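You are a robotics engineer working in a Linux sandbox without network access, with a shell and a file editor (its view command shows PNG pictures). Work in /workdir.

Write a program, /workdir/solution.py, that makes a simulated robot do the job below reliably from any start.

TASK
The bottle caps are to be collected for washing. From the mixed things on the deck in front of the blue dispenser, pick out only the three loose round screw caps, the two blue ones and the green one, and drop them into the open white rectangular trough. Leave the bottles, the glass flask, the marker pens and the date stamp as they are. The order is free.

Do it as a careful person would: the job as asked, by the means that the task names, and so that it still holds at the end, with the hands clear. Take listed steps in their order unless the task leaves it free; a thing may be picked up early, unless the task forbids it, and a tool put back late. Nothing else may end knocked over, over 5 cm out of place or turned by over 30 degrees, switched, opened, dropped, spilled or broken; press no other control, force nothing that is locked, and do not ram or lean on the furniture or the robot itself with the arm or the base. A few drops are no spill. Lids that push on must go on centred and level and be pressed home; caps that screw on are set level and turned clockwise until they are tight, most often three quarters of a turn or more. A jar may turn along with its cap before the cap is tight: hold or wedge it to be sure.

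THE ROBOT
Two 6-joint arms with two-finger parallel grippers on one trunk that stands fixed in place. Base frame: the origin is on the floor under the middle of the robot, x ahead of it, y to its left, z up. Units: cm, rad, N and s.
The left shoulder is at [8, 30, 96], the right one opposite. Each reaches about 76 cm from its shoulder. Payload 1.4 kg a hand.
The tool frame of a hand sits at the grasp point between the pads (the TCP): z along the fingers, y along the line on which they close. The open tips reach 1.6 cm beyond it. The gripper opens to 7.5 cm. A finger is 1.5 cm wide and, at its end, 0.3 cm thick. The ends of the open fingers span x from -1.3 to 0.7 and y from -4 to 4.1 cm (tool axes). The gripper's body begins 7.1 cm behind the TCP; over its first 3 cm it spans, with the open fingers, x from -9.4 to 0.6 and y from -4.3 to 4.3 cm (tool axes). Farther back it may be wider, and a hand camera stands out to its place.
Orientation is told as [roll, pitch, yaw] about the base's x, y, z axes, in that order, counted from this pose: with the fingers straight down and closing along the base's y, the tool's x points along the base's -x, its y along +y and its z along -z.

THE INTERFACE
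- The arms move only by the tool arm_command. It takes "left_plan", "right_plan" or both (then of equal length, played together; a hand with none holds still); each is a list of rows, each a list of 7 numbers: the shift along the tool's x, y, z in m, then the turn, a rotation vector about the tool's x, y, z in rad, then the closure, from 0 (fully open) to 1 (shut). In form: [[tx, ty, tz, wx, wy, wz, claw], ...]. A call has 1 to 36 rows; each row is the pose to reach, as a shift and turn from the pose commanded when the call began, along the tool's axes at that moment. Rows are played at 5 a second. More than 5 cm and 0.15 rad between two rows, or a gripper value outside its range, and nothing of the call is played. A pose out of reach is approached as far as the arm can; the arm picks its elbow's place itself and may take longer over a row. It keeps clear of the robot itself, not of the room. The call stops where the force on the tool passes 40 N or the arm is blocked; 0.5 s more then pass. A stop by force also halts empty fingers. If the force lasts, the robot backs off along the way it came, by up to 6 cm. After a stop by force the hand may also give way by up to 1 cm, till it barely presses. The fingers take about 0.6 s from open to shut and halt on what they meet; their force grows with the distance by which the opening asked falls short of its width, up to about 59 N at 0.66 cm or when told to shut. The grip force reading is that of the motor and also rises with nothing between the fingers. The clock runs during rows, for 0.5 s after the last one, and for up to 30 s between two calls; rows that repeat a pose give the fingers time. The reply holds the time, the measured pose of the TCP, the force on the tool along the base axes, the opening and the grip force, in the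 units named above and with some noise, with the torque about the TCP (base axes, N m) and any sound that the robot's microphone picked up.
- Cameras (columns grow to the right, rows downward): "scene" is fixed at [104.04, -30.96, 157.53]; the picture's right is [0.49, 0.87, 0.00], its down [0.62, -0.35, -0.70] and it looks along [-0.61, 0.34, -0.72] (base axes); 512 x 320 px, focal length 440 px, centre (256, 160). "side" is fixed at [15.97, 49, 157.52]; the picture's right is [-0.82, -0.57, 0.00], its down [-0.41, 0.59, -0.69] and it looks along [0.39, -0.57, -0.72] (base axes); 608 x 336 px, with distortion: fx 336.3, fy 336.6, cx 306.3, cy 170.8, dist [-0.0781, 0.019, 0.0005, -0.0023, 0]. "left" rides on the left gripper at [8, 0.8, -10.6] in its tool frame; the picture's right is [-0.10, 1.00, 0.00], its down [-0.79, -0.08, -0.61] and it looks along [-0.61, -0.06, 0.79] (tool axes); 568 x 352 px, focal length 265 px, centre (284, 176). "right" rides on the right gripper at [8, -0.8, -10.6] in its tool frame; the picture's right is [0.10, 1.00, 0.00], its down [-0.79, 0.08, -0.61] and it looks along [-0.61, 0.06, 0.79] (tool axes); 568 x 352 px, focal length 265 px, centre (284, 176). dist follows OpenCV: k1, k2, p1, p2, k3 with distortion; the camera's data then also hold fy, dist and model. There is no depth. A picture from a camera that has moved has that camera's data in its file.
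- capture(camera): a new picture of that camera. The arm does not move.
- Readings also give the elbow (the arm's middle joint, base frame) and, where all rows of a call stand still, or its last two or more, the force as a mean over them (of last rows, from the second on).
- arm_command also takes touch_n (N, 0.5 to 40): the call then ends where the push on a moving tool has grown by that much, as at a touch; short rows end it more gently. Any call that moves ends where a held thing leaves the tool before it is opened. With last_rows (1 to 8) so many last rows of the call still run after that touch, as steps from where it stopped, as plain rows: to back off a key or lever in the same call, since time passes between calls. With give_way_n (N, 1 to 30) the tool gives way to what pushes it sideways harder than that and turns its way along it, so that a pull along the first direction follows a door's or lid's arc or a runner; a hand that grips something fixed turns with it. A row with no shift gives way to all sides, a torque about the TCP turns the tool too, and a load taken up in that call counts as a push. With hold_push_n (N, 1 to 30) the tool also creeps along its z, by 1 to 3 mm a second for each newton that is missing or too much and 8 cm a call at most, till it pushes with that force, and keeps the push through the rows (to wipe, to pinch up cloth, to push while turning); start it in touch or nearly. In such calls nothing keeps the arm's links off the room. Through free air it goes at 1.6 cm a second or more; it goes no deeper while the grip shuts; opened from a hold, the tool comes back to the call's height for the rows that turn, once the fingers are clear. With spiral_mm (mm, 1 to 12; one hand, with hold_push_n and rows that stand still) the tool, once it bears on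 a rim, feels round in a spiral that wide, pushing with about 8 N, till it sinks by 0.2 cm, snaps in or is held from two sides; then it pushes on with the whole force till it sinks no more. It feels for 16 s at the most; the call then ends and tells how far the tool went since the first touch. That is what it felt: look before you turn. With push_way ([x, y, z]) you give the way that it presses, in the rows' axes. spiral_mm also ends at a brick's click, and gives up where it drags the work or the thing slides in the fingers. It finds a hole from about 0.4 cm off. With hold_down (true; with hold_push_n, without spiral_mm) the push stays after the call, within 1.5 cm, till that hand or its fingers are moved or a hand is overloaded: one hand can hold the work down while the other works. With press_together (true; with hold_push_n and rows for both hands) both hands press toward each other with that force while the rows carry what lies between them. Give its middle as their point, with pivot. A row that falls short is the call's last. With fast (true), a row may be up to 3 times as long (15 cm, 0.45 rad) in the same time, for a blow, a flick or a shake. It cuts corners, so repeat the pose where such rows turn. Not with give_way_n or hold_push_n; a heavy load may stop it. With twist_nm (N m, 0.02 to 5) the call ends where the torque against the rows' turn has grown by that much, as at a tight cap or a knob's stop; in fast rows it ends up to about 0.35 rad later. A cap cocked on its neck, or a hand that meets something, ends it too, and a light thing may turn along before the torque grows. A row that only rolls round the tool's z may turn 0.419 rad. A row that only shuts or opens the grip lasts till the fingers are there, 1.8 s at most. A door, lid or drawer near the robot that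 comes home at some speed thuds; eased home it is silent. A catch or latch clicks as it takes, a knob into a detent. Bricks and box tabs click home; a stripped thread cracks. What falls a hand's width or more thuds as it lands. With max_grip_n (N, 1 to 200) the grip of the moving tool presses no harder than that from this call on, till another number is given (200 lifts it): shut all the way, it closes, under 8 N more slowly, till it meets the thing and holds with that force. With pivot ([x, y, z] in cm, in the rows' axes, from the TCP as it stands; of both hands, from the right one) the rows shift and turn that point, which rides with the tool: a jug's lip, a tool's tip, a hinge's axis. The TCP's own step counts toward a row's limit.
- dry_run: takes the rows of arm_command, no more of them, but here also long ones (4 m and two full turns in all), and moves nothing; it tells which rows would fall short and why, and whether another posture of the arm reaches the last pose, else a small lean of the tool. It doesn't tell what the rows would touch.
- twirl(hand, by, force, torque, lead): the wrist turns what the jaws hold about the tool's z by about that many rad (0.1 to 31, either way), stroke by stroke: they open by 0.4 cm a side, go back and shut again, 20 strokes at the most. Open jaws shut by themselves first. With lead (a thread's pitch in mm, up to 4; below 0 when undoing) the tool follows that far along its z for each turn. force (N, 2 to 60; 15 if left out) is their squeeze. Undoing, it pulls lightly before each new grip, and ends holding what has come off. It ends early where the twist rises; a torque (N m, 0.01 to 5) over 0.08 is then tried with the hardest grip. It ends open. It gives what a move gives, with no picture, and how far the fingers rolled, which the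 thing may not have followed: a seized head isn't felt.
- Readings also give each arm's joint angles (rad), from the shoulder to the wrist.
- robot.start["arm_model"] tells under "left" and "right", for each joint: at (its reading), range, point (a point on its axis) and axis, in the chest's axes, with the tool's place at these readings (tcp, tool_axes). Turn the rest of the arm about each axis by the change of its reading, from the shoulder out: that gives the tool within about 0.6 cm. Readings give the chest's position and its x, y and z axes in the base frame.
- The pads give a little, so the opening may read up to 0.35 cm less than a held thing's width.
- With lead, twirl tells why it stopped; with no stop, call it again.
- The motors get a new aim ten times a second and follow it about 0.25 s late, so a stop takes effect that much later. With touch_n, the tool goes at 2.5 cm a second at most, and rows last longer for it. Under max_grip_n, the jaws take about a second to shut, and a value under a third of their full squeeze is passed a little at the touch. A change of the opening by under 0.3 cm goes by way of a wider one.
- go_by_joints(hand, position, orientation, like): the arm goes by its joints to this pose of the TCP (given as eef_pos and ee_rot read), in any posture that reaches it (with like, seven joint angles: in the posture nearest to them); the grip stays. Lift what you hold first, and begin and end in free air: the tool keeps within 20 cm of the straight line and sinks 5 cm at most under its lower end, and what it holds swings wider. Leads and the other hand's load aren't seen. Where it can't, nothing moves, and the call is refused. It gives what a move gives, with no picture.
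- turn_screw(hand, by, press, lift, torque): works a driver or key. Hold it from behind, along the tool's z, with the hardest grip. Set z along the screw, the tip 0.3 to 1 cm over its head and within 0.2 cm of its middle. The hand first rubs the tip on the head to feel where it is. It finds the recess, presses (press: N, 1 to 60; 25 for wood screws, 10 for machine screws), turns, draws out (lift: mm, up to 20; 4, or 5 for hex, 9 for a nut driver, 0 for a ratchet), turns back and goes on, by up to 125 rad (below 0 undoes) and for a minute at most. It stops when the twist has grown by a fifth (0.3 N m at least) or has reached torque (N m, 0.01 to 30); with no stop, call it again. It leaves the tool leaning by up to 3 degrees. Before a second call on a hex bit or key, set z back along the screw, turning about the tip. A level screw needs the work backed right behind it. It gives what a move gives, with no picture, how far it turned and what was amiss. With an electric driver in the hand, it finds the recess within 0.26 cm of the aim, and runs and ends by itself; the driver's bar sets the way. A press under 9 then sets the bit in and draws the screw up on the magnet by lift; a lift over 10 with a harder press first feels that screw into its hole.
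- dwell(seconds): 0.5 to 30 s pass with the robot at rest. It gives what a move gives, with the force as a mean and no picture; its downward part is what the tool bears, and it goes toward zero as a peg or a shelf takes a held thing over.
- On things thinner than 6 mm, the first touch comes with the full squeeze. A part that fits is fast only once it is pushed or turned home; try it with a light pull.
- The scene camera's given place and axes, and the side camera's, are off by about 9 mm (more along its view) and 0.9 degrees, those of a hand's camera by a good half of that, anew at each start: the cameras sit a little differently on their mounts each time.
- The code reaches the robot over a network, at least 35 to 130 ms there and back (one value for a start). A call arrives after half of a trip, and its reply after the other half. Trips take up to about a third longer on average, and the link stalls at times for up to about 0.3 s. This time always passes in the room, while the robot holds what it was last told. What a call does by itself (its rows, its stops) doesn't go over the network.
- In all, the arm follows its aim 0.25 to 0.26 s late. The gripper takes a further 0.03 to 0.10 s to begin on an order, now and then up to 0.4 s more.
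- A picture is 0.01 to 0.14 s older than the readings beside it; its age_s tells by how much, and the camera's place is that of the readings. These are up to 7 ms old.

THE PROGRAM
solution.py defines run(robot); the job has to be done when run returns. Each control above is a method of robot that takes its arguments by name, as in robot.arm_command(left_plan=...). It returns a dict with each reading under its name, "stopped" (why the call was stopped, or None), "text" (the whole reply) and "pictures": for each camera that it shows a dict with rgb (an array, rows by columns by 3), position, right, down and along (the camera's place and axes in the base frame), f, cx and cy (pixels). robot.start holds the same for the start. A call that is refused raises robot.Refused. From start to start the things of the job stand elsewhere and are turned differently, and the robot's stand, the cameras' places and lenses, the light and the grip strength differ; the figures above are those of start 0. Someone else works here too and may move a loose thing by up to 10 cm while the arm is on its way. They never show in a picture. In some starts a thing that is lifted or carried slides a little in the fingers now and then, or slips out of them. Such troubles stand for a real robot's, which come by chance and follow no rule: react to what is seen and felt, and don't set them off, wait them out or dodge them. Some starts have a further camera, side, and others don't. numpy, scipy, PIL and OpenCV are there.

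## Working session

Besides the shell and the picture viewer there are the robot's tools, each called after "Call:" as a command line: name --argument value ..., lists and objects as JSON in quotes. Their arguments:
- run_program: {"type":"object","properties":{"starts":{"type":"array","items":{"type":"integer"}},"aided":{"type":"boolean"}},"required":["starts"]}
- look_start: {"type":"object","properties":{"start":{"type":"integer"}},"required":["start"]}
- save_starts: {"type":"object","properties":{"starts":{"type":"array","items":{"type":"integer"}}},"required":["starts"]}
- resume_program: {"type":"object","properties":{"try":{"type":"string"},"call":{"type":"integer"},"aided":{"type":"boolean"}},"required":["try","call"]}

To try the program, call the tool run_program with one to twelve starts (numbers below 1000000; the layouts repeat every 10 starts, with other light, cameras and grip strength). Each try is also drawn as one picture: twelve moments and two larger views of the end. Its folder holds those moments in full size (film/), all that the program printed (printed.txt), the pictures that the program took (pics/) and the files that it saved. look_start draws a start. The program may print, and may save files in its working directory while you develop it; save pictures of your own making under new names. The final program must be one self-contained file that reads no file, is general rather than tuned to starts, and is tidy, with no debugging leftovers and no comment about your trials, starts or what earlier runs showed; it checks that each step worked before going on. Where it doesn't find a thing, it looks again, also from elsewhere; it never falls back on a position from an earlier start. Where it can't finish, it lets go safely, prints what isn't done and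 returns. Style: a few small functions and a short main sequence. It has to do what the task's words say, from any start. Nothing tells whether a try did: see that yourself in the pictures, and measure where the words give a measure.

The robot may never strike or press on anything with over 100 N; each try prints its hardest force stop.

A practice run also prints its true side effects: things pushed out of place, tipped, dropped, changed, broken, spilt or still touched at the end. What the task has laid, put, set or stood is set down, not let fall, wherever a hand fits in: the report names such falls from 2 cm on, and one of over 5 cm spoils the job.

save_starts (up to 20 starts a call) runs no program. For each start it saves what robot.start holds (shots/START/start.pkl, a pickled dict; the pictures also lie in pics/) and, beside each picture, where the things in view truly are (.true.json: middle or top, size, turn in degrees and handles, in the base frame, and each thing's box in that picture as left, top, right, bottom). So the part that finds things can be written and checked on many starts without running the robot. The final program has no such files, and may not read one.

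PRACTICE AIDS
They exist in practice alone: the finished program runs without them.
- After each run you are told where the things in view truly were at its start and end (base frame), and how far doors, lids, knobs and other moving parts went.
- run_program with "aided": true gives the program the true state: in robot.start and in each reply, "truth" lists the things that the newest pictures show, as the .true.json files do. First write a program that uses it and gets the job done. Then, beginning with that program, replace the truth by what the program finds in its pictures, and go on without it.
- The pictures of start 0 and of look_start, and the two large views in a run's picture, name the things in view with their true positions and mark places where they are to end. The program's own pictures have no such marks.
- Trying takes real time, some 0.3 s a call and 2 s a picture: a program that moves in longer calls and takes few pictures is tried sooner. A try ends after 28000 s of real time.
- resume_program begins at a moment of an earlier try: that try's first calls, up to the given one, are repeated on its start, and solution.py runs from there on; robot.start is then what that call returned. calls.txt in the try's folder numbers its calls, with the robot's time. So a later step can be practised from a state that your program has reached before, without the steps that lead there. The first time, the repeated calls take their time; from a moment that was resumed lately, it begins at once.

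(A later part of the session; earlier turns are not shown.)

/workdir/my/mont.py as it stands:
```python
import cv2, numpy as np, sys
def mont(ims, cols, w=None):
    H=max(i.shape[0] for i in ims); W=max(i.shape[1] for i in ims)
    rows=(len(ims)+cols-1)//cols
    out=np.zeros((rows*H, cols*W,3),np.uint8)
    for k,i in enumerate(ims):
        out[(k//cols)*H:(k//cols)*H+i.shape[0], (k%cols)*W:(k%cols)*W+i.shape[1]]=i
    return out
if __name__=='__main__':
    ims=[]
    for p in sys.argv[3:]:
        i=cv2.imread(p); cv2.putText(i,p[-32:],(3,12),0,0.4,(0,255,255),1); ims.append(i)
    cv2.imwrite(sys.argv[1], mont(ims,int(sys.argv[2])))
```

```bash
cd /workdir; cat runs/023_start86/dev.txt | head -80; echo; cat runs/023_start86/printed.txt | head -40
```

```text
  10.8 survey  offs {'scene': array([0., 0., 0.]), 'side': array([ 1.53, -0.6 ,  0.  ])} areas [0. 0. 0. 0.] bottle [75.46 27.37 94.65] sight [('blue', array([63.18,  0.08]), 1.97), ('blue', array([69.13, 10.11]), 2.17), ('green', array([ 74.24, -19.07]), 1.67)]
  10.8 choose (wide blue cap@[69.13 10.11 87.  ], left) | caps (wide blue cap@[69.13 10.11 87.  ], narrow blue cap@[63.18  0.08 87.  ], green cap@[ 74.24 -19.07  86.85]) grasp (0.58, 2.13, 0.00, 0.80) drops (inf, 3.29)
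  22.1 sight_cap  err  tipmiss [ 9.47 -2.74 -8.3 ] lean 46 swing 0 mount [-0.28 -0.56 -0.01] n1 drift 0.04
  26.9 sight_cap  err  tipmiss [ 4.8  -0.97 -4.87] lean 46 swing 0 mount [-0.26 -0.57 -0.06] n2 drift 0.04
  29.5 sight_cap  err  tipmiss [ 1.81 -0.26 -2.79] lean 46 swing 0 mount [-0.24 -0.58 -0.1 ] n3 drift 0.05
  31.9 sight_cap  err  tipmiss [-0.2   0.41 -0.56] lean 46 swing 0 mount [-0.24 -0.57 -0.12] n4 drift 0.04
  34.4 sight_cap  err  tipmiss [-0.14  0.22 -0.02] lean 46 swing 0 mount [-0.25 -0.57 -0.1 ] n5 drift 0.02
  41.9 pick_up ([0.29 0.   0.99], 0.80) w 4.5 shift [-0.59  1.13 -0.12]
  44.3 plan_rest [57. -9. 87.] 
  54.3 release goal [-11.96  13.23] 87.2 r 63.1 miss [0.15 0.01 0.79] lean 46 w 4.48 
  66.4 survey  offs {'scene': array([0., 0., 0.]), 'side': array([ 1.53, -0.6 ,  0.  ])} areas [0. 0. 0. 0.] bottle [75.45 27.33 94.65] sight [('blue', array([57.54, -8.29]), 2.13), ('blue', array([63.16,  0.06]), 1.97), ('green', array([ 74.25, -19.06]), 1.66)]
  66.4 choose (wide blue cap@[57.54 -8.29 87.  ], right) | caps (wide blue cap@[57.54 -8.29 87.  ], narrow blue cap@[63.16  0.06 87.  ], green cap@[ 74.25 -19.06  86.85]) grasp (0.48, 2.13, 0.00, 0.80) drops (6.63, 3.18)
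  76.8 sight_cap  err  tipmiss [ 9.42  5.06 -5.84] lean 46 swing 0 mount [ 0.16 -0.2   0.15] n1 drift 0.05
  81.9 sight_cap  err  tipmiss [ 4.25  2.33 -5.11] lean 46 swing -0 mount [ 0.17 -0.21  0.08] n2 drift 0.02
  84.5 sight_cap  err  tipmiss [ 1.9   1.15 -2.52] lean 46 swing 0 mount [ 0.17 -0.21  0.08] n2 drift 0.04
  87.0 sight_cap  err  tipmiss [-0.67  0.1  -0.12] lean 46 swing 0 mount [ 0.19 -0.2   0.02] n3 drift 0.04
  88.9 sight_cap  err  tipmiss [-0.94 -0.16 -0.01] lean 46 swing 0 mount [ 0.18 -0.19  0.02] n4 drift 0.04
  91.1 sight_cap  err  tipmiss [-0.97 -0.18  0.2 ] lean 46 swing 0 mount [ 0.17 -0.18  0.02] n5 drift 0.02
  93.0 sight_cap  err  tipmiss [-0.6  -0.14  0.29] lean 46 swing 0 mount [ 0.16 -0.18  0.04] n6 drift 0.05
  95.0 sight_cap  err  tipmiss [1.5  0.45 0.19] lean 46 swing 0 mount [ 0.17 -0.18  0.02] n7 drift 0.04
  97.2 sight_cap  err  tipmiss [ 0.1  -0.18 -0.77] lean 46 swing -0 mount [ 0.16 -0.19  0.04] n8 drift 0.03
  97.2 pick_up SETBACK the fingers did not come round the wide blue cap
 107.1 survey  offs {'scene': array([0., 0., 0.]), 'side': array([ 1.53, -0.6 ,  0.  ])} areas [0. 0. 0. 0.] bottle [75.46 27.35 94.65] sight [('blue', array([57.54, -8.29]), 2.13), ('blue', array([63.16,  0.07]), 1.98), ('green', array([ 74.25, -19.07]), 1.66)]
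 107.1 choose (wide blue cap@[57.54 -8.29 87.  ], right) | caps (wide blue cap@[57.54 -8.29 87.  ], narrow blue cap@[63.16  0.07 87.  ], green cap@[ 74.25 -19.07  86.85]) grasp (0.48, 2.13, 0.00, 0.80) drops (6.93, 3.67)
 117.2 sight_cap  err  tipmiss [ 8.89  4.3  -6.09] lean 46 swing 0 mount [ 0.16 -0.18  0.06] n9 drift 0.07
 121.8 sight_cap  err  tipmiss [ 4.39  2.36 -4.99] lean 46 swing -0 mount [ 0.17 -0.18  0.04] n10 drift 0.03
 124.4 sight_cap  err  tipmiss [ 1.85  1.24 -2.58] lean 46 swing 0 mount [ 0.17 -0.18  0.04] n10 drift 0.02
 126.9 sight_cap  err  tipmiss [-0.64  0.18 -0.07] lean 46 swing 0 mount [ 0.17 -0.18  0.03] n11 drift 0.03
 128.8 sight_cap  err  tipmiss [-0.5  -0.01 -0.1 ] lean 46 swing -0 mount [ 0.17 -0.19  0.02] n12 drift 0.04
 130.8 sight_cap  err  tipmiss [-0.35 -0.09  0.2 ] lean 46 swing 0 mount [ 0.17 -0.18  0.03] n13 drift 0.04
 132.7 sight_cap  err  tipmiss [-0.65 -0.16  0.26] lean 46 swing 0 mount [ 0.17 -0.18  0.04] n14 drift 0.05
 134.7 sight_cap  err  tipmiss [-0.43 -0.17  0.3 ] lean 46 swing 0 mount [ 0.16 -0.18  0.06] n15 drift 0.05
 136.6 sight_cap  err  tipmiss [1.3  0.4  0.16] lean 46 swing 0 mount [ 0.16 -0.18  0.06] n16 drift 0.05
 136.6 pick_up SETBACK the fingers did not come round the wide blue cap
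 146.7 survey  offs {'scene': array([0., 0., 0.]), 'side': array([ 1.53, -0.6 ,  0.  ])} areas [0. 0. 0. 0.] bottle [75.47 27.35 94.65] sight [('blue', array([57.54, -8.29]), 2.13), ('blue', array([63.16,  0.07]), 1.97), ('green', array([ 74.25, -19.07]), 1.67)]
 146.7 choose (wide blue cap@[57.54 -8.29 87.  ], left) | caps (wide blue cap@[57.54 -8.29 87.  ], narrow blue cap@[63.16  0.07 87.  ], green cap@[ 74.25 -19.07  86.85]) grasp (0.56, 2.13, 0.00, 0.80) drops (6.93, 3.59)
 157.9 sight_cap  err  tipmiss [ 8.17 -8.1  -8.02] lean 46 swing -0 mount [-0.26 -0.57 -0.09] n6 drift 0.07
 163.3 sight_cap  err  tipmiss [ 3.73 -2.78 -4.89] lean 46 swing 0 mount [-0.28 -0.56 -0.09] n7 drift 0.05
 166.0 sight_cap  err  tipmiss [ 1.7  -1.02 -2.75] lean 46 swing 0 mount [-0.28 -0.56 -0.08] n8 drift 0.02
 168.6 sight_cap  err  tipmiss [ 0.1   0.32 -0.57] lean 46 swing -0 mount [-0.27 -0.56 -0.07] n9 drift 0.08
 170.7 sight_cap  err  tipmiss [ 0.02  0.32 -0.49] lean 46 swing 0 mount [-0.28 -0.56 -0.07] n10 drift 0.07
 172.6 sight_cap  err  tipmiss [ 0.13  0.18 -0.07] lean 46 swing -0 mount [-0.27 -0.56 -0.07] n11 drift 0.06
 180.1 pick_up ([0.2  0.   1.16], 0.80) w 4.49 shift [-0.5   0.85 -0.04]
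 182.6 plan_rest [58. -7. 87.] 
 192.2 release goal [-9.73 13.32] 87.2 r 62.9 miss [ 0.01 -0.12  0.38] lean 46 w 4.49 
 203.9 survey  offs {'scene': array([0., 0., 0.]), 'side': array([ 1.53, -0.6 ,  0.  ])} areas [0. 0. 0. 0.] bottle [75.45 27.35 94.65] sight [('blue', array([58.1 , -7.02]), 2.11), ('blue', array([63.17,  0.07]), 1.97), ('green', array([ 74.24, -19.06]), 1.67)]
 203.9 choose (wide blue cap@[58.1  -7.02 87.  ], left) | caps (wide blue cap@[58.1  -7.02 87.  ], narrow blue cap@[63.17  0.07 87.  ], green cap@[ 74.24 -19.06  86.85]) grasp (0.56, 2.13, 0.00, 0.80) drops (6.93, 3.24)
 214.7 sight_cap  err  tipmiss [ 8.44 -6.78 -8.06] lean 46 swing -0 mount [-0.28 -0.56 -0.07] n12 drift 0.05
 219.8 sight_cap  err  tipmiss [ 3.83 -2.79 -4.8 ] lean 46 swing -0 mount [-0.28 -0.56 -0.07] n13 drift 0.05
 222.4 sight_cap  err  tipmiss [ 1.57 -0.91 -2.74] lean 46 swing 0 mount [-0.28 -0.56 -0.07] n13 drift 0.04
 225.1 sight_cap  err  tipmiss [ 0.27  0.18 -0.44] lean 46 swing -0 mount [-0.28 -0.56 -0.06] n14 drift 0.05
 227.1 sight_cap  err  tipmiss [ 0.34  0.16 -0.18] lean 46 swing 0 mount [-0.28 -0.56 -0.06] n15 drift 0.05
 234.7 pick_up ([0.14 0.   1.38], 0.80) w 4.49 shift [-0.49  0.8  -0.17]
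 237.1 plan_rest [58. -7. 87.] 
 246.6 release goal [-9.73 13.32] 87.2 r 63.0 miss [-0.09 -0.12  0.24] lean 46 w 4.46 
 258.3 survey  offs {'scene': array([0., 0., 0.]), 'side': array([ 1.53, -0.6 ,  0.  ])} areas [0. 0. 0. 0.] bottle [75.46 27.36 94.65] sight [('blue', array([57.54, -7.21]), 2.15), ('blue', array([63.17,  0.07]), 1.97), ('green', array([ 74.25, -19.07]), 1.66)]
 258.3 choose (wide blue cap@[57.54 -7.21 87.  ], left) | caps (wide blue cap@[57.54 -7.21 87.  ], narrow blue cap@[63.17  0.07 87.  ], green cap@[ 74.25 -19.07  86.85]) grasp (0.56, 2.13, 0.00, 0.80) drops (6.93, 3.17)
 269.4 sight_cap  err  tipmiss [ 8.35 -6.78 -8.08] lean 46 swing 0 mount [-0.28 -0.56 -0.04] n16 drift 0.04
 274.6 sight_cap  err  tipmiss [ 4.05 -2.85 -4.7 ] lean 46 swing 0 mount [-0.28 -0.56 -0.02] n17 drift 0.05
 277.3 sight_cap  err  tipmiss [ 1.71 -0.98 -2.71] lean 46 swing -0 mount [-0.28 -0.56 -0.02] n17 drift 0.05
 279.9 sight_cap  err  tipmiss [ 0.27  0.23 -0.5 ] lean 46 swing -0 mount [-0.28 -0.56 -0.02] n18 drift 0.04
 281.8 sight_cap  err  tipmiss [ 0.26  0.21 -0.15] lean 46 swing 0 mount [-0.28 -0.56 -0.02] n19 drift 0.03
 289.3 pick_up ([0.19 0.   1.28], 0.80) w 4.44 shift [-0.47  0.85 -0.12]
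 291.6 plan_rest [58. -7. 87.] 
 301.4 release goal [-9.73 13.32] 87.2 r 63.0 miss [-0.02 -0.21  0.47] lean 46 w 4.44 
 313.1 survey  offs {'scene': array([0., 0., 0.]), 'side': array([ 1.53, -0.6 ,  0.  ])} areas [0. 0. 0. 0.] bottle [75.46 27.37 94.65] sight [('blue', array([58.1 , -6.93]), 2.12), ('blue', array([63.18,  0.07]), 1.97), ('green', array([ 74.24, -19.06]), 1.67)]
 313.1 choose (wide blue cap@[58.1  -6.93 87.  ], left) | caps (wide blue cap@[58.1  -6.93 87.  ], narrow blue cap@[63.18  0.07 87.  ], green cap@[ 74.24 -19.06  86.85]) grasp (0.56, 2.13, 0.00, 0.80) drops (6.93, 3.24)
 324.9 sight_cap  err  tipmiss [ 8.41 -6.82 -8.13] lean 46 swing 0 mount [-0.28 -0.56 -0.02] n20 drift 0.01
 330.1 sight_cap  err  tipmiss [ 3.94 -2.97 -4.54] lean 46 swing 0 mount [-0.28 -0.56 -0.02] n21 drift 0.05
 332.8 sight_cap  err  tipmiss [ 1.64 -1.07 -2.79] lean 46 swing 0 mount [-0.28 -0.56 -0.02] n21 drift 0.05
 335.3 sight_cap  err  tipmiss [ 0.2   0.18 -0.49] lean 46 swing 0 mount [-0.28 -0.56 -0.02] n22 drift 0.03
 337.2 sight_cap  err  tipmiss [ 0.26  0.15 -0.23] lean 46 swing 0 mount [-0.28 -0.56 -0.02] n23 drift 0.05
 344.7 pick_up ([0.22 0.   1.36], 0.80) w 4.48 shift [-0.52  0.72 -0.17]
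 347.1 plan_rest [58. -7. 87.] 
 356.5 release goal [-9.73 13.32] 87.2 r 63.0 miss [-0.03 -0.05  0.27] lean 46 w 4.46 
 368.1 survey  offs {'scene': array([0., 0., 0.]), 'side': array([ 1.53, -0.6 ,  0.  ])} areas [0. 0. 0. 0.] bottle [75.47 27.36 94.65] sight [('blue', array([57.83, -7.17]), 2.13), ('blue', array([63.16,  0.04]), 1.96), ('green', array([ 74.25, -19.07]), 1.66)]
 368.1 choose (wide blue cap@[57.83 -7.17 87.  ], left) | caps (wide blue cap@[57.83 -7.17 87.  ], narrow blue cap@[63.16  0.04 87.  ], green cap@[ 74.25 -19.07  86.85]) grasp (0.56, 2.13, 0.00, 0.80) drops (6.93, 3.17)
 379.9 sight_cap  err  tipmiss [ 8.16 -6.51 -8.31] lean 46 swing 0 mount [-0.28 -0.56 -0.02] n24 drift 0.04
 384.8 sight_cap  err  tipmiss [ 3.88 -2.91 -4.74] lean 46 swing 0 mount [-0.28 -0.56 -0.02] n25 drift 0.09
 387.5 sight_cap  err  tipmiss [ 1.58 -0.98 -2.8 ] lean 46 swing 0 mount [-0.28 -0.56 -0.02] n25 drift 0.03

Setting the wide blue cap down: the left hand can't get at the trough well
Trying again: the fingers did not come round the wide blue cap
Trying again: the fingers did not come round the wide blue cap
Setting the wide blue cap down: the left hand can't get at the trough well
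Setting the wide blue cap down: the left hand can't get at the trough well
Setting the wide blue cap down: the left hand can't get at the trough well
Setting the wide blue cap down: the left hand can't get at the trough well
Setting the wide blue cap down: the left hand can't get at the trough well
Setting the wide blue cap down: the left hand can't get at the trough well
Setting the wide blue cap down: the left hand can't get at the trough well
Setting the wide blue cap down: the left hand can't get at the trough well
Setting the wide blue cap down: the left hand can't get at the trough well
Setting the wide blue cap down: the left hand can't get at the trough well
Setting the wide blue cap down: the left hand can't get at the trough well
Setting the wide blue cap down: the left hand can't get at the trough well
Not done. Not seen in the trough: wide blue cap, narrow blue cap, green cap
```

```bash
cd /workdir/my; cat src/e_job.py
```

```text
# ---------------------------------------------------------------- the job

def look_out(arm):
    """Views of the deck from the raised hand, for several guesses at the hand's true tilt."""
    arm.move(arm.from_polar(46, arm.polar(AREA_MIDDLE)[1], DECK + 20), lean=0.6)
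    view = arm.look()
    views = [view.turned(arm.place, tilt * arm.axes[:, 1]) for tilt in np.radians([-4, -2, 0, 2, 4, 6, 8])]
    arm.withdraw()
    return views


def survey(robot, earlier):
    cameras = [camera for camera in FIXED_CAMERAS if camera in robot.start["pictures"]]
    scene = Scene(earlier)
    scene.add({camera: [View(robot.capture(camera=camera)["pictures"][camera])] for camera in cameras})
    return scene


def sight_cap(arm, cap, expected, tolerance):
    """The cap's centre as the hand's camera sees it; it has to be near where it is expected."""
    view = arm.look(calibrate=True)
    quality, centre = fit_shape(view, *view.colour(cap.kind.colour), cap.shape, expected)
    found = [centre] if quality > 0.2 else []
    if quality < 0.7:
        found = find_shapes(view, cap.kind.colour, cap.shape, max(quality, 0.4)) + found
    for centre in found:
        if np.linalg.norm(centre - expected) < tolerance:
            return centre
    raise Setback(f"the {cap.kind.name} is not where it was")


def way_in(arm, scene, cap, least_gap):
    _, gap, swing, lean = plan_grasp(arm, scene, cap)
    if gap < least_gap:
        raise Setback(f"the {arm.side} hand can't get at the {cap.kind.name}")
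    return swing, lean


def approach(robot, arm, scene, cap):
    """Brings the hand before a cap, measures the scene's shift and makes sure that nothing has moved."""
    swing, lean = way_in(arm, scene, cap, -2)
    hover = arm.before(tip_goal(cap, cap.centre) + scene.shift * [1, 1, 0], swing, *APPROACH[0])
    arm.grip(2 * cap.kind.radius + PLAY)
    arm.move(arm.from_polar(38, arm.polar(hover)[1], hover[2] + 2), lean=0.4)
    arm.move(hover, TIP, swing, lean)
    centre = sight_cap(arm, cap, cap.centre + scene.shift, 6)
    views = scene.fresh_views(robot)
    if scene.follow(views)[1] or any(map(scene.new_caps, views)):
        raise Setback("something has been moved")
    scene.shift = centre - cap.centre


def reach_round(arm, cap, centre, swing, lean):
    """Steers the open fingers round a cap by sight. Gives the cap's centre."""
    def miss():
        offset = tip_goal(cap, centre) - arm.where(TIP)
        ahead, aside = offset[:2] @ spin(arm.polar(centre)[1] + swing)
        return max(abs(ahead) / 0.35, abs(aside) / 0.55, abs(offset[2]) / 0.35)

    for back, up in APPROACH[1:]:
        arm.move(arm.before(tip_goal(cap, centre), swing, back, up), TIP, swing, lean, SLOW)
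        centre = sight_cap(arm, cap, centre, 2)
    for _ in range(5):
        if miss() > 1:
            arm.steer(tip_goal(cap, centre), TIP, swing, lean)
            centre = sight_cap(arm, cap, centre, 2)
    if miss() > 2:
        raise Setback(f"the fingers did not come round the {cap.kind.name}")
    return centre


def pick_up(arm, scene, cap):
    """Grips a cap and lifts it. Gives its place in the tool, and the hand's lean."""
    swing, lean = way_in(arm, scene, cap, -0.7)
    centre = reach_round(arm, cap, cap.centre + scene.shift, swing, lean)
    scene.shift = centre - cap.centre
    held, lean = arm.axes.T @ (centre - arm.place) * [1, 0, 1], arm.posture()[4]
    arm.grip(0)
    if arm.opening < 2 * cap.kind.radius - 0.3:
        raise Setback(f"the {cap.kind.name} was not gripped across its middle")
    for back, up in ((0.5, 2.5), (5, CARRY - cap.centre[2])):
        arm.move(arm.before(centre, swing, back, up), held, swing, lean, STEADY)
    return held, lean


def sight_trough(robot, arm, scene, goal, held, lean):
    """Carries the cap up to the trough and measures the scene's shift there. Tells whether it is still in place."""
    expected, fits = scene.rim + scene.shift, []
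    radius, bearing = arm.polar(expected)[0], arm.polar(goal + scene.shift)[1]
    for back in (9, 5):
        arm.move(arm.from_polar(radius - back, bearing, CARRY + scene.shift[2]), held, 0.0, min(lean, 0.8), STEADY)
        fits.append(refit_trough(arm.look(), expected, scene.yaw, arm.where(held)))
    seen, moved = scene.follow(scene.fresh_views(robot))
    in_place = not moved and (seen or np.mean([score for score, _ in fits]) > 0.5)
    if in_place:
        scene.shift = np.median([expected] + [rim for _, rim in fits], 0) - scene.rim
    return in_place


def find_release(robot, arms, arm, scene, cap, held, lean):
    """The place in the trough where this arm is to let the cap go."""
    for _ in range(3):
        plans = {other: plan_drop(other, scene, cap, held, lean) for other in arms}
        if plans[arm][0] >= min(cost for cost, _ in plans.values()) + RELAY_COST:
            break
        if sight_trough(robot, arm, scene, plans[arm][1], held, lean):
            cost, goal = plan_drop(arm, scene, cap, held, lean)
            if np.isfinite(cost):
                return goal
    raise Setback(f"the {arm.side} hand can't get at the trough well")


def lower(arm, scene, goal, held, lean):
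    """Brings the held cap down to a goal from above."""
    if goal[2] < ABOVE_RIM:
        arm.settle(at_level(goal[:2], ABOVE_RIM) + scene.shift, held, lean)
    arm.settle(goal + scene.shift, held, lean)


def deliver(robot, arms, arm, scene, cap, held, lean):
    """Lowers the held cap into the trough, or else onto the deck where both arms can reach it."""
    try:
        return lower(arm, scene, find_release(robot, arms, arm, scene, cap, held, lean), held, lean)
    except Setback as setback:
        if arm.opening < 1:
            raise
        print(f"Setting the {cap.kind.name} down: {setback}")
        arm.move(arm.before(arm.where(held), 0.0, 3, CARRY - arm.where(held)[2]), held, 0.0, lean, SLOW)
    goal = plan_rest(arms, scene, cap)
    arm.move(at_level(goal[:2], CARRY) + scene.shift, held, 0.0, lean, STEADY)
    lower(arm, scene, goal + 0.2 * UP, held, lean)


def collect(robot, arms, arm, scene, cap):
    approach(robot, arm, scene, cap)
    try:
        deliver(robot, arms, arm, scene, cap, *pick_up(arm, scene, cap))
    finally:
        if arm.claw == 1:
            arm.grip(2 * cap.kind.radius + 0.9)


def collect_all(robot, arms, wanted):
    """Works till no loose cap is seen; strikes a cap off the wanted ones once it shows in the trough."""
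    scene, failures = survey(robot, None), []
    for _ in range(15):
        for arm in arms:
            if scene.rim is None or scene.bottle is None or len(scene.sightings) < len(wanted):
                scene.add({arm.side: look_out(arm)})
        caps = scene.caps(wanted)
        wanted += [cap.kind for cap in caps if cap.kind not in wanted]
        if not caps:
            return
        cap, arm = choose(arms, scene, caps, failures)
        try:
            collect(robot, arms, arm, scene, cap)
        except Setback as setback:
            print(f"Trying again: {setback}")
            failures.append((cap.kind, arm))
        arm.withdraw()
        scene, earlier = survey(robot, scene), scene
        if scene.gained(earlier, cap.kind.colour):
            wanted.remove(cap.kind)


def run(robot):
    arms, wanted = [Arm(robot, side) for side in ("left", "right")], list(KINDS)
    try:
        for arm in arms:
            arm.withdraw()
        collect_all(robot, arms, wanted)
    except (Setback, robot.Refused) as trouble:
        print(f"Giving up: {trouble}")
    if wanted:
        print("Not done. Not seen in the trough:", ", ".join(kind.name for kind in wanted))
    else:
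        print("All three caps lie in the trough.")
```

```bash
cd /workdir/my; cat src/c_arm.py src/d_plan.py
```

```text
# ---------------------------------------------------------------- moving

FINGERS_DOWN = np.diag([-1.0, 1.0, -1.0])
LEANS = np.radians(np.arange(0, 72, 0.5))
FULL_OPENING = 7.5
SLOW, STEADY, BRISK = 0.8, 1.3, 2.0
TCP, TIP = np.zeros(3), np.array([0.65, 0.0, 1.6])


def hand_axes(heading, lean):
    angles = np.stack(np.broadcast_arrays(heading, -lean), -1)
    return Rotation.from_euler("ZY", angles).as_matrix() @ FINGERS_DOWN


def heading_of(angle):
    return at_level(np.stack([np.cos(angle), np.sin(angle)], -1), 0)


def find_tip(view, tip, root):
    """The line of sight to a dark fingertip near where it is expected, and its contrast."""
    uv, behind = view.project(np.array([tip, root]))
    along = unit(behind - uv)
    span = np.arange(-35, 35, 0.5)
    grid = uv + np.stack(np.meshgrid(span, span), -1)

    def probe(*offsets):
        return np.array([sample(view.light, grid + a * along + b * along[::-1] * [1, -1]) for a, b in offsets])

    inside = probe((2, 0), (5, 0), (10, 0), (16, 0), (24, 0))
    outside = probe((-2, 0), (-5, 0), (2, 6), (2, -6), (10, 11), (10, -11))
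    contrast = np.nan_to_num(outside.min(0) - inside.max(0) + outside.mean(0) - inside.mean(0))
    at = np.unravel_index(contrast.argmax(), contrast.shape)
    return view.ray(grid[at]), contrast[at]


class Arm:
    """One arm. Its hand leans outward from straight down, and swings aside from the line to the shoulder."""

    def __init__(self, robot, side):
        self.robot, self.side, self.reading = robot, side, robot.start
        model = robot.start["arm_model"][side]
        joints = np.array(model["point"]) + robot.start["chest position"]
        self.base, self.shoulder_z = joints[0, :2], joints[1, 2]
        self.shoulder_out = np.linalg.norm(joints[1, :2] - self.base)
        self.links = np.linalg.norm(joints[[3, 4]] - joints[[1, 3]], axis=1)
        self.wrist = np.array(model["tool_axes"]) @ (np.array(model["point"][4]) - model["tcp"])
        self.wrist_link = (joints[5] - joints[4]) @ model["tool_axes"][2]
        self.camera = self.axes.T @ (robot.start["pictures"][side]["position"] - self.place)
        self.aim, self.aim_axes, self.claw = self.place, self.axes, 0.0
        self.mount_errors = []

    @property
    def place(self):
        return np.array(self.reading[self.side + "_eef_pos"])

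    @property
    def axes(self):
        return Rotation.from_euler("xyz", self.reading[self.side + "_ee_rot"]).as_matrix() @ FINGERS_DOWN

    @property
    def opening(self):
        return self.reading[self.side + "_grip_width"]

    def where(self, point):
        """The measured place of a point that rides with the tool."""
        return self.place + self.axes @ point

    def polar(self, point):
        x, y = np.moveaxis(point[..., :2] - self.base, -1, 0)
        return np.hypot(x, y), np.arctan2(y, x)

    def from_polar(self, radius, bearing, z):
        return np.stack([self.base[0] + radius * np.cos(bearing), self.base[1] + radius * np.sin(bearing), z], -1)

    def before(self, goal, swing, back, up):
        """A point on the hand's way in to a goal."""
        return goal - back * heading_of(self.polar(goal)[1] + swing) + up * UP

    def posture(self):
        """Radius, bearing, height, swing and lean as last commanded."""
        radius, bearing = self.polar(self.aim)
        heading = np.arctan2(-self.aim_axes[0, 1], self.aim_axes[1, 1])
        return radius, bearing, self.aim[2], heading - bearing, np.arccos(min(-self.aim_axes[2, 2], 1))

    def least_lean(self, place, swing):
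        """The least lean with which the arm brings the TCP to each place; NaN if none does."""
        radius, z, swing = (np.asarray(a)[..., None] for a in (self.polar(place)[0], place[..., 2], swing))
        sin, cos = np.sin(LEANS), np.cos(LEANS)
        behind, aside = -self.wrist[2] - self.wrist_link, -self.wrist[0]
        back, rise = behind * sin - aside * cos, behind * cos + aside * sin
        ahead, across = radius - back * np.cos(swing), back * np.sin(swing)
        pitch = np.arctan2(-cos, sin * np.cos(swing + np.arctan2(across, ahead)))
        out = np.hypot(ahead, across) - self.shoulder_out - self.wrist_link * np.cos(pitch)
        up = z + rise - self.shoulder_z - self.wrist_link * np.sin(pitch)
        span, (upper, fore) = np.hypot(out, up), self.links
        bend = np.arccos(np.clip((span**2 + fore**2 - upper**2) / (2 * span * fore), -1, 1))
        fits = (span < upper + fore - 0.3) & (np.arctan2(up, out) - bend - pitch < 1.72)
        return np.where(fits.any(-1), LEANS[fits.argmax(-1)], np.nan)

    def pose(self, goal, point, swing, lean):
        """TCP place, axes and lean that bring a tool point to each goal, and whether the arm reaches it."""
        heading, needed = self.polar(goal)[1] + swing, lean
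        for _ in range(3):
            used = np.maximum(lean, np.nan_to_num(needed, nan=LEANS[-1]))
            axes = hand_axes(heading, used)
            place = goal - axes @ point
            needed = self.least_lean(place, swing)
        return place, axes, used, np.isfinite(needed)

    def play(self, places, axes, **options):
        rows = [[*(self.aim_axes.T @ (p - self.aim) / 100),
                 *Rotation.from_matrix(self.aim_axes.T @ a).as_rotvec(), self.claw] for p, a in zip(places, axes)]
        self.reading = self.robot.arm_command(**{self.side + "_plan": rows + 3 * rows[-1:]}, **options)
        self.aim, self.aim_axes = places[-1], axes[-1]
        if self.reading["stopped"] or "out of reach" in self.reading["text"]:
            self.aim, self.aim_axes = self.place, self.axes
        if self.reading["stopped"]:
            raise Setback(self.reading["stopped"])
        if self.claw == 1 and self.opening < 1:
            raise Setback(f"the {self.side} hand is empty")

    def move(self, goal, point=TCP, swing=0.0, lean=0.3, step=BRISK):
        """Sweeps a tool point round the shoulder to the goal, easing in and out."""
        goal, _, lean, _ = self.pose(goal, point, swing, lean)
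        end = (*self.polar(goal), goal[2], swing, lean)
        radius, bearing, z, swings, leans = np.linspace(self.posture(), end, 300).T
        places = self.from_polar(radius, bearing, z)
        angles = np.stack([bearing + swings, np.fmax(leans, self.least_lean(places, swings))], 1)
        travel, turn = (np.linalg.norm(np.diff(a, axis=0), axis=1) for a in (places, angles))
        effort = np.cumsum(np.maximum(travel / step, turn / 0.06) + 1e-6)
        time = np.linspace(0, 1, min(int(effort[-1]) + 3, 33))[1:]
        rows = 1 + np.searchsorted(effort, effort[-1] * time**2 * (3 - 2 * time))
        self.play(places[rows], hand_axes(*angles[rows].T))

    def steer(self, goal, point, swing, lean):
        """Takes up a part of what is left of the way to a goal; the soft joints tend to overshoot."""
        aimed = self.aim + self.aim_axes @ point
        if np.linalg.norm(aimed - self.where(point)) > 2.2:
            self.aim, self.aim_axes = self.place, self.axes
            raise Setback(f"the {self.side} hand has met something")
        self.move(aimed + 0.6 * (goal - self.where(point)).clip(-1.5, 1.5), point, swing, lean, SLOW)

    def settle(self, goal, point, lean):
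        """Brings a tool point to a goal slowly, and makes sure that it has got there."""
        def miss():
            return np.linalg.norm((goal - self.where(point)) / [0.35, 0.35, 0.9])

        self.move(goal, point, 0.0, lean, SLOW)
        for _ in range(3):
            if miss() > 1:
                self.steer(goal, point, 0.0, lean)
        if miss() > 2.5:
            raise Setback(f"the {self.side} hand did not get where it should")

    def grip(self, opening):
        self.claw = float(np.clip(1 - opening / FULL_OPENING, 0, 1))
        self.play([self.aim], [self.aim_axes], max_grip_n=25)

    def draw_in(self):
        radius, bearing, z, swing, lean = self.posture()
        height = max(z, DECK + 9)
        if height - z > 1:
            self.move(self.from_polar(radius - 0.5, bearing, height), swing=swing, lean=lean)
        if radius > 48:
            self.move(self.aim - 12 * heading_of(bearing + swing), swing=swing, lean=min(lean, 0.8))
        self.move(self.from_polar(30, self.posture()[1], DECK + 9), lean=0.2)

    def withdraw(self):
        """Rises clear of the low things, draws in and rests beside the deck."""
        try:
            self.draw_in()
        except Setback:
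            self.draw_in()
        rest = self.from_polar(27, 0.0, DECK + 8)
        with suppress(self.robot.Refused):
            self.reading = self.robot.go_by_joints(hand=self.side, position=list(rest), orientation=[0, -0.15, 0])
            self.aim, self.aim_axes = rest, hand_axes(0.0, 0.15)

    def look(self, calibrate=False):
        """A picture from the hand, its camera's place corrected by where the fingertips have shown."""
        view = View(self.robot.capture(camera=self.side)["pictures"][self.side])
        if calibrate:
            self.note_fingertips(view)
        if self.mount_errors:
            view.origin += self.axes @ np.median(self.mount_errors, 0)
        return view

    def note_fingertips(self, view):
        sides = np.array([[0, 1, 0], [0, -1, 0]])
        tips = [self.where(TIP + side * (self.opening / 2 + 0.07)) for side in sides]
        roots = [self.where([0.3, 0, 0] + side * (self.opening / 2 + 0.35)) for side in sides]
        rays, contrasts = zip(*[find_tip(view, tip, root) for tip, root in zip(tips, roots)])
        across = [np.eye(3) - np.outer(ray, ray) for ray in rays]
        misses = [a @ (tip - view.origin) for a, tip in zip(across, tips)]
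        error, rest = np.linalg.lstsq(np.vstack(across), np.hstack(misses), rcond=None)[:2]
        if min(contrasts) > 0.9 and rest.sum() < 0.06 and np.linalg.norm(error) < 2.4:
            self.mount_errors.append(self.axes.T @ error)


# ---------------------------------------------------------------- planning

APPROACH = ((10, 7.5), (5, 4.5), (2, 2.3), (0, 0))
PLAY, TIP_HEIGHT = 1.8, 0.3
CARRY, ABOVE_RIM = RIM + 4.3, RIM + 2
RELAY_COST = 3.0


def hand_hull(arm, opening):
    """Points on the fingers, the gripper's body and the camera, in the tool's axes."""
    depths = [-1.6, 0, 2, 4.3, 5.7]
    points = []
    for depth in np.linspace(-1.6, 5.7, 14):
        edge = np.interp(depth, depths, [-0.4, -2, -4, -9.4, -9.4])
        thickness = np.interp(depth, depths, [0.3, 0.8, 1.5, 2.5, 2.5])
        across = np.outer([1, -1], [opening / 2, opening / 2 + thickness]).ravel()
        points.append(grid_of(np.linspace(0.65, edge, 3), across, [-depth]))
    points.append(grid_of([0.6, -4.4, -9.4], [-4.3, 0, 4.3], [-7.1, -10]))
    points.append(np.linspace([0.6, 0, -10], arm.camera, 6))
    points.append(arm.camera + 1.4 * unit(grid_of([-1, 1], [-1, 0, 1], [-1, 0, 1])))
    return np.vstack(points)


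def outside(a, b):
    """The signed distance from where both a and b are below zero."""
    return np.hypot(a.clip(0), b.clip(0)) + np.maximum(a, b).clip(None, 0)


def lane_gap(arm, scene, goals, swing, half_width):
    """The gap between the bottle and the lane along which the arm goes to each goal and back."""
    near, bend = (arm.before(goals + scene.shift, swing, back, 0)[..., :2] for back in (4, 12))
    lane = np.concatenate([np.linspace(near, bend, 5), np.linspace(bend, arm.base, 25)])
    return np.linalg.norm(lane - (scene.bottle + scene.shift)[:2], axis=-1).min(0) - BOTTLE_RADIUS - half_width


def clearance(arm, scene, cap, opening, goals, point, swing, lean, enter_trough=False):
    """The gap round the hand with a tool point at each goal, and the lean that this takes."""
    place, axes, lean, reached = arm.pose(goals + scene.shift, point, swing, lean)
    hull = hand_hull(arm, opening)
    points = place[:, None] + hull @ axes.transpose(0, 2, 1) - scene.shift
    wall = outside(*np.moveaxis(np.abs(scene.local(points)) - TROUGH[:2] / 2, -1, 0))
    bodies = [(np.abs(wall + 0.13) - 0.13 if enter_trough else wall, RIM)]
    bodies += [(np.linalg.norm((points - centre)[..., :2], axis=-1) - radius, top)
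               for centre, radius, top in scene.posts(cap.centre)]
    gaps = [outside(beside, points[..., 2] - top).min(1) for beside, top in bodies]
    gaps.append(points[:, hull[:, 2] < -5, 2].min(1) - DECK)
    if scene.bottle is not None:
        gaps.append(lane_gap(arm, scene, goals, swing, hull[:, 1].max()))
    return np.where(reached, np.min(gaps, 0), -10), lean


def tip_goal(cap, centre):
    return centre + (TIP_HEIGHT - cap.shape[:, 2].max()) * UP


def grasp_gaps(arm, scene, cap, centres, swing, lean):
    goals, opening = tip_goal(cap, centres), 2 * cap.kind.radius + PLAY
    gaps, leans = zip(*[clearance(arm, scene, cap, opening, arm.before(goals, swing, back, up), TIP, swing, lean)
                        for back, up in APPROACH])
    return np.min(gaps, 0), leans[-1]


def plan_grasp(arm, scene, cap):
    """Cost, clearance, swing and least lean of the best way in to a cap."""
    swings, leans = grid_of(np.linspace(-1.2, 1.2, 25), np.linspace(0.2, 0.8, 7)).T
    gaps, used = grasp_gaps(arm, scene, cap, np.tile(cap.centre, (len(swings), 1)), swings, leans)
    costs = 4 * (1.2 - gaps).clip(0) + 2 * np.abs(swings) + 2 * np.abs(used - 0.8) - 0.1 * leans
    best = costs.argmin()
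    return costs[best] + 0.01 * arm.polar(cap.centre)[0], gaps[best], swings[best], leans[best]


def plan_drop(arm, scene, cap, held=TIP, lean=0.8):
    """Cost and place of the best release: level, clear of the rim, on bare floor, leaving room for others."""
    room, levels = INNER - cap.kind.radius, np.linspace(ABOVE_RIM, RIM - 1, 7)
    options = grid_of(np.linspace(-1, 1, 15), np.linspace(-1, 1, 7), levels)
    spots, heights = options[:, :2] * (room - 0.65), options[:, 2]
    goals = scene.over(spots, 0) + heights[:, None] * UP
    gaps, leans = clearance(arm, scene, cap, 2 * cap.kind.radius + 1, goals, held, 0.0, lean, enter_trough=True)
    gaps, tilts = np.minimum.accumulate(gaps.reshape(-1, len(levels)), 1).ravel(), leans - lean
    footprint = np.linalg.norm(spots[:, None] - Scene.FLOOR, axis=-1) < cap.kind.radius + 0.2
    overlap = (footprint & scene.filled).sum(1) / footprint.sum(1)
    near_rim = (1.2 - room + np.abs(spots)).clip(0).sum(1)
    costs = 0.6 * (heights - DECK) + 3 * tilts + 16 * tilts**2 + 2 * (1.2 - gaps).clip(0) + 10 * overlap
    costs += np.where(overlap > 0.02, 3 + 5 * near_rim, 3 - np.abs(spots) @ [1.0, 0.6])
    costs[(gaps < 0.6) | ((overlap > 0.02) & (heights < RIM))] = np.inf
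    return costs.min(), goals[costs.argmin()]


def plan_rest(arms, scene, cap):
    """A free place on the deck where both arms can get at a cap."""
    centres = at_level(grid_of(np.arange(57.0, 68), np.arange(-20.0, 21)), cap.centre[2])
    gaps = np.min([grasp_gaps(arm, scene, cap, centres, 0.0, 0.6)[0] for arm in arms], 0)
    reach = np.max([arm.polar(centres + scene.shift)[0] for arm in arms], 0)
    taken = [scene.rim] * 2 + [centre for _, centre, _ in scene.sightings if centre is not cap.centre]
    free = np.linalg.norm(centres[:, None, :2] - np.array(taken)[:, :2], axis=-1).min(1).clip(None, 6)
    free[within(scene.local(centres), TROUGH[:2] / 2 + 3)] = 0
    return centres[np.argmax(gaps.clip(None, 2) + free - 0.5 * np.abs(reach - 63))]


def choose(arms, scene, caps, failures):
    """The next cap, large and easy ones first, and the arm for it."""
    options = []
    for cap in caps:
        drops = np.array([plan_drop(arm, scene, cap)[0] for arm in arms]).clip(None, 30)
        for arm, drop in zip(arms, drops - drops.min()):
            cost = plan_grasp(arm, scene, cap)[0] + min(drop, RELAY_COST) + 3 * failures.count((cap.kind, arm))
            options.append((cost - 22 * cap.kind.radius, cap, arm))
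    return min(options, key=lambda option: option[0])[1:]
```

```bash
cd /workdir; awk '$1>70 && $1<140' runs/023_start86/play.txt | cut -c1-220 | head -60; cat my/show.py; ls runs/023_start86/pics | head -60
```

```text
  70.6 approach r rows 1 dt 4.2 cmd [0. 0. 0.] moved [-0.16 -0.07 -0.05] lag [0.01 0.02 0.14] rot [-0.1 -0.3  0. ] w 6.45 F [1.4, 1.2, -0.2] q [0.0, 0.037, 0.0, 1.937, 1.023, 1.573, 0.0]
  73.9 approach r rows 10 dt 3.3 cmd [ 7.68 15.54  1.8 ] moved [ 7.5  15.31  1.97] lag [ 0.19  0.25 -0.03] rot [-0.  -0.2 -0.4] w 6.45 F [-3.4, -1.7, -1.0] q [0.417, 0.204, 0.0, 1.691, 0.848, 1.571, 0.003]
  76.8 approach r rows 8 dt 2.9 cmd [ 6.52  2.92 -0.42] moved [ 6.78  3.02 -0.64] lag [-0.07  0.15  0.19] rot [-0.3 -0.5 -0.1] w 6.45 F [2.2, 1.3, -0.3] q [0.419, 0.183, 0.0, 1.899, 0.267, 1.574, 0.0]
  81.9 pick_up r rows 9 dt 5.1 cmd [ 4.94  2.8  -1.54] moved [ 4.87  2.72 -1.03] lag [ 0.    0.23 -0.32] rot [-0.3  0.3 -0.1] w 6.45 F [-4.6, -2.3, -1.0] q [0.429, 0.389, 0.0, 1.681, 0.265, 1.574, 0.0]
  84.5 pick_up r rows 6 dt 2.6 cmd [ 2.45  1.26 -2.48] moved [ 2.16  1.17 -2.65] lag [ 0.29  0.32 -0.15] rot [-0.2 -0.5 -0. ] w 6.45 F [-3.9, -2.3, 0.5] q [0.431, 0.517, 0.0, 1.593, 0.239, 1.574, 0.0]
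  87.0 pick_up r rows 5 dt 2.5 cmd [ 1.6   0.82 -2.38] moved [ 1.64  0.87 -2.34] lag [ 0.25  0.27 -0.19] rot [-0.2 -0.5 -0. ] w 6.45 F [-4.2, -2.9, 0.3] q [0.433, 0.613, 0.0, 1.538, 0.199, 1.574, 0.0]
  88.9 pick_up r rows 2 dt 1.9 cmd [-0.4   0.06 -0.07] moved [ 0.06  0.19 -0.06] lag [-0.21  0.13 -0.2 ] rot [-0.3  0.3 -0.1] w 6.45 F [2.2, 0.9, -0.1] q [0.436, 0.613, 0.0, 1.548, 0.176, 1.573, -0.002]
  91.1 pick_up r rows 2 dt 2.2 cmd [-0.56 -0.1  -0.  ] moved [-0.2   0.01 -0.14] lag [-0.57  0.03 -0.07] rot [-0.3  0.7 -0.1] w 6.46 F [7.1, 1.0, 0.4] q [0.438, 0.604, 0.0, 1.576, 0.148, 1.573, -0.002]
  93.0 pick_up r rows 2 dt 1.9 cmd [-0.58 -0.11  0.12] moved [-0.56 -0.09 -0.02] lag [-0.59  0.01  0.07] rot [-0.4  1.  -0.1] w 6.46 F [4.7, 2.1, 0.2] q [0.442, 0.583, 0.0, 1.611, 0.131, 1.574, -0.002]
  95.0 pick_up r rows 2 dt 2.0 cmd [-0.36 -0.09  0.17] moved [-0.56 -0.08  0.01] lag [-0.39  0.    0.23] rot [-0.4  0.5 -0.1] w 6.46 F [4.2, 1.8, -0.4] q [0.445, 0.567, 0.0, 1.63, 0.134, 1.576, 0.0]
  97.2 pick_up r rows 3 dt 2.2 cmd [0.9  0.27 0.11] moved [0.57 0.23 0.9 ] lag [-0.06  0.04 -0.55] rot [-0.2  1.   0.1] w 6.45 F [-4.7, -2.4, -0.8] q [0.443, 0.572, 0.0, 1.592, 0.161, 1.574, 0.0]
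  99.5  r rows 4 dt 2.3 cmd [-0.45 -0.21  5.69] moved [-0.57 -0.26  4.09] lag [0.06 0.09 1.05] rot [-0.2 -0.7  0.1] w 6.45 F [-0.2, -0.1, -2.2] q [0.443, 0.524, 0.0, 1.48, 0.351, 1.574, -0.002]
 102.3  r rows 8 dt 2.8 cmd [-10.84  -5.15   0.  ] moved [-10.78  -5.08   0.75] lag [-0.    0.02  0.3 ] rot [-0.3 -0.7 -0. ] w 6.45 F [4.2, 2.3, 0.0] q [0.445, 0.073, 0.0, 2.04, 0.239, 1.578, 0.002]
 106.0  r rows 12 dt 3.7 cmd [-10.8   -5.13   0.  ] moved [-10.95  -5.07   0.26] lag [ 0.15 -0.04  0.04] rot [ 0.1  0.1 -0. ] w 6.45 F [-1.7, 0.4, 0.1] q [0.445, 0.087, 0.0, 1.84, 1.012, 1.569, 0.002]
 111.1 approach r rows 1 dt 4.0 cmd [0. 0. 0.] moved [-0.01 -0.05  0.01] lag [-0.22  0.04  0.11] rot [-0.1  0.   0.5] w 6.45 F [2.0, -0.3, 0.1] q [0.002, 0.04, 0.0, 1.932, 1.018, 1.573, -0.007]
 114.4 approach r rows 10 dt 3.3 cmd [ 7.51 15.9   1.8 ] moved [ 7.02 15.65  2.01] lag [ 0.27  0.29 -0.1 ] rot [-0.2 -0.2 -0.4] w 6.45 F [-3.4, -2.2, -1.3] q [0.428, 0.201, 0.0, 1.693, 0.852, 1.571, 0.002]
 117.2 approach r rows 8 dt 2.8 cmd [ 7.09  3.26 -0.42] moved [ 7.43  3.46 -0.42] lag [-0.07  0.1  -0.1 ] rot [-0.4  0.1 -0. ] w 6.45 F [2.5, 0.5, 1.2] q [0.431, 0.201, 0.0, 1.873, 0.267, 1.574, -0.002]
 121.8 pick_up r rows 8 dt 4.6 cmd [ 4.43  2.1  -1.49] moved [ 4.25  1.9  -1.35] lag [ 0.1   0.29 -0.24] rot [-0.3  0.5  0. ] w 6.45 F [-3.7, -1.0, -0.4] q [0.429, 0.38, 0.0, 1.696, 0.257, 1.573, -0.002]
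 124.4 pick_up r rows 6 dt 2.6 cmd [ 2.49  1.22 -2.45] moved [ 2.3   1.15 -2.55] lag [ 0.29  0.37 -0.13] rot [-0.3 -0.1 -0. ] w 6.45 F [-4.4, -2.5, -0.5] q [0.431, 0.508, 0.0, 1.607, 0.229, 1.574, -0.002]
 126.9 pick_up r rows 5 dt 2.5 cmd [ 1.56  0.86 -2.44] moved [ 1.61  0.85 -2.44] lag [ 0.24  0.38 -0.14] rot [-0.3 -0.1 -0.1] w 6.45 F [-5.1, -4.0, 0.2] q [0.433, 0.606, 0.0, 1.555, 0.183, 1.574, -0.002]
 128.8 pick_up r rows 2 dt 1.9 cmd [-0.38  0.11 -0.04] moved [-0.11  0.25  0.05] lag [-0.03  0.24 -0.23] rot [-0.3 -0.1 -0. ] w 6.45 F [-0.9, -1.1, -0.1] q [0.438, 0.606, 0.0, 1.555, 0.182, 1.574, -0.002]
 130.8 pick_up r rows 2 dt 2.0 cmd [-0.3  -0.01 -0.06] moved [-0.17  0.05 -0.27] lag [-0.16  0.18 -0.02] rot [-0.3 -0.2 -0. ] w 6.46 F [3.3, -0.2, 1.7] q [0.44, 0.606, 0.0, 1.564, 0.176, 1.574, -0.002]
 132.7 pick_up r rows 2 dt 1.9 cmd [-0.21 -0.05  0.12] moved [-0.01  0.01  0.02] lag [-0.36  0.11  0.08] rot [-0.4 -0.1 -0. ] w 6.46 F [5.9, 1.7, 0.5] q [0.442, 0.604, 0.0, 1.567, 0.173, 1.576, -0.002]
 134.7 pick_up r rows 2 dt 2.0 cmd [-0.39 -0.1   0.16] moved [-0.37 -0.05  0.01] lag [-0.38  0.07  0.22] rot [-0.4  0.1 -0. ] w 6.46 F [6.0, 2.6, 0.1] q [0.443, 0.588, 0.0, 1.592, 0.161, 1.578, -0.002]
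 136.6 pick_up r rows 2 dt 1.9 cmd [-0.26 -0.1   0.18] moved [-0.29 -0.1   0.  ] lag [-0.35  0.06  0.41] rot [-0.4 -0.1 -0. ] w 6.45 F [5.4, 2.1, -0.9] q [0.445, 0.579, 0.0, 1.604, 0.161, 1.578, -0.002]
 139.0  r rows 4 dt 2.4 cmd [-0.45 -0.22  5.64] moved [-0.8  -0.38  5.06] lag [0.   0.23 0.99] rot [-0.4 -1.   0.1] w 6.45 F [0.1, -0.6, -2.6] q [0.443, 0.499, 0.0, 1.511, 0.347, 1.576, -0.002]
import sys,pickle,cv2,numpy as np
from mont import mont
L=pickle.load(open(sys.argv[1]+'/log.pkl','rb'))
if len(sys.argv)==2:
    print([(i,l['tag'],l['cam'][0:2]) for i,l in enumerate(L)]); sys.exit()
ims=[]
for k in map(int,sys.argv[2:]):
    l=L[k]; im=l['pic']['rgb'][...,::-1].copy()
    cv2.putText(im,f"{k} {l['tag']} {l['cam']}",(3,14),0,0.5,(0,255,255),1); ims.append(im)
cv2.imwrite('my/a.png',mont(ims,3))
000_left.json
000_left.png
000_right.json
000_right.png
000_scene.json
000_scene.png
000_side.json
000_side.png
009_scene.json
009_scene.png
010_side.json
010_side.png
015_left.json
015_left.png
016_scene.json
016_scene.png
017_side.json
017_side.png
019_left.json
019_left.png
022_left.json
022_left.png
024_left.json
024_left.png
026_left.json
026_left.png
045_scene.json
045_scene.png
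046_side.json
046_side.png
051_right.json
051_right.png
052_scene.json
052_scene.png
053_side.json
053_side.png
055_right.json
055_right.png
058_right.json
058_right.png
060_right.json
060_right.png
062_right.json
062_right.png
065_right.json
065_right.png
067_right.json
067_right.png
069_right.json
069_right.png
072_right.json
072_right.png
078_scene.json
078_scene.png
079_side.json
079_side.png
084_right.json
084_right.png
085_scene.json
085_scene.png
```

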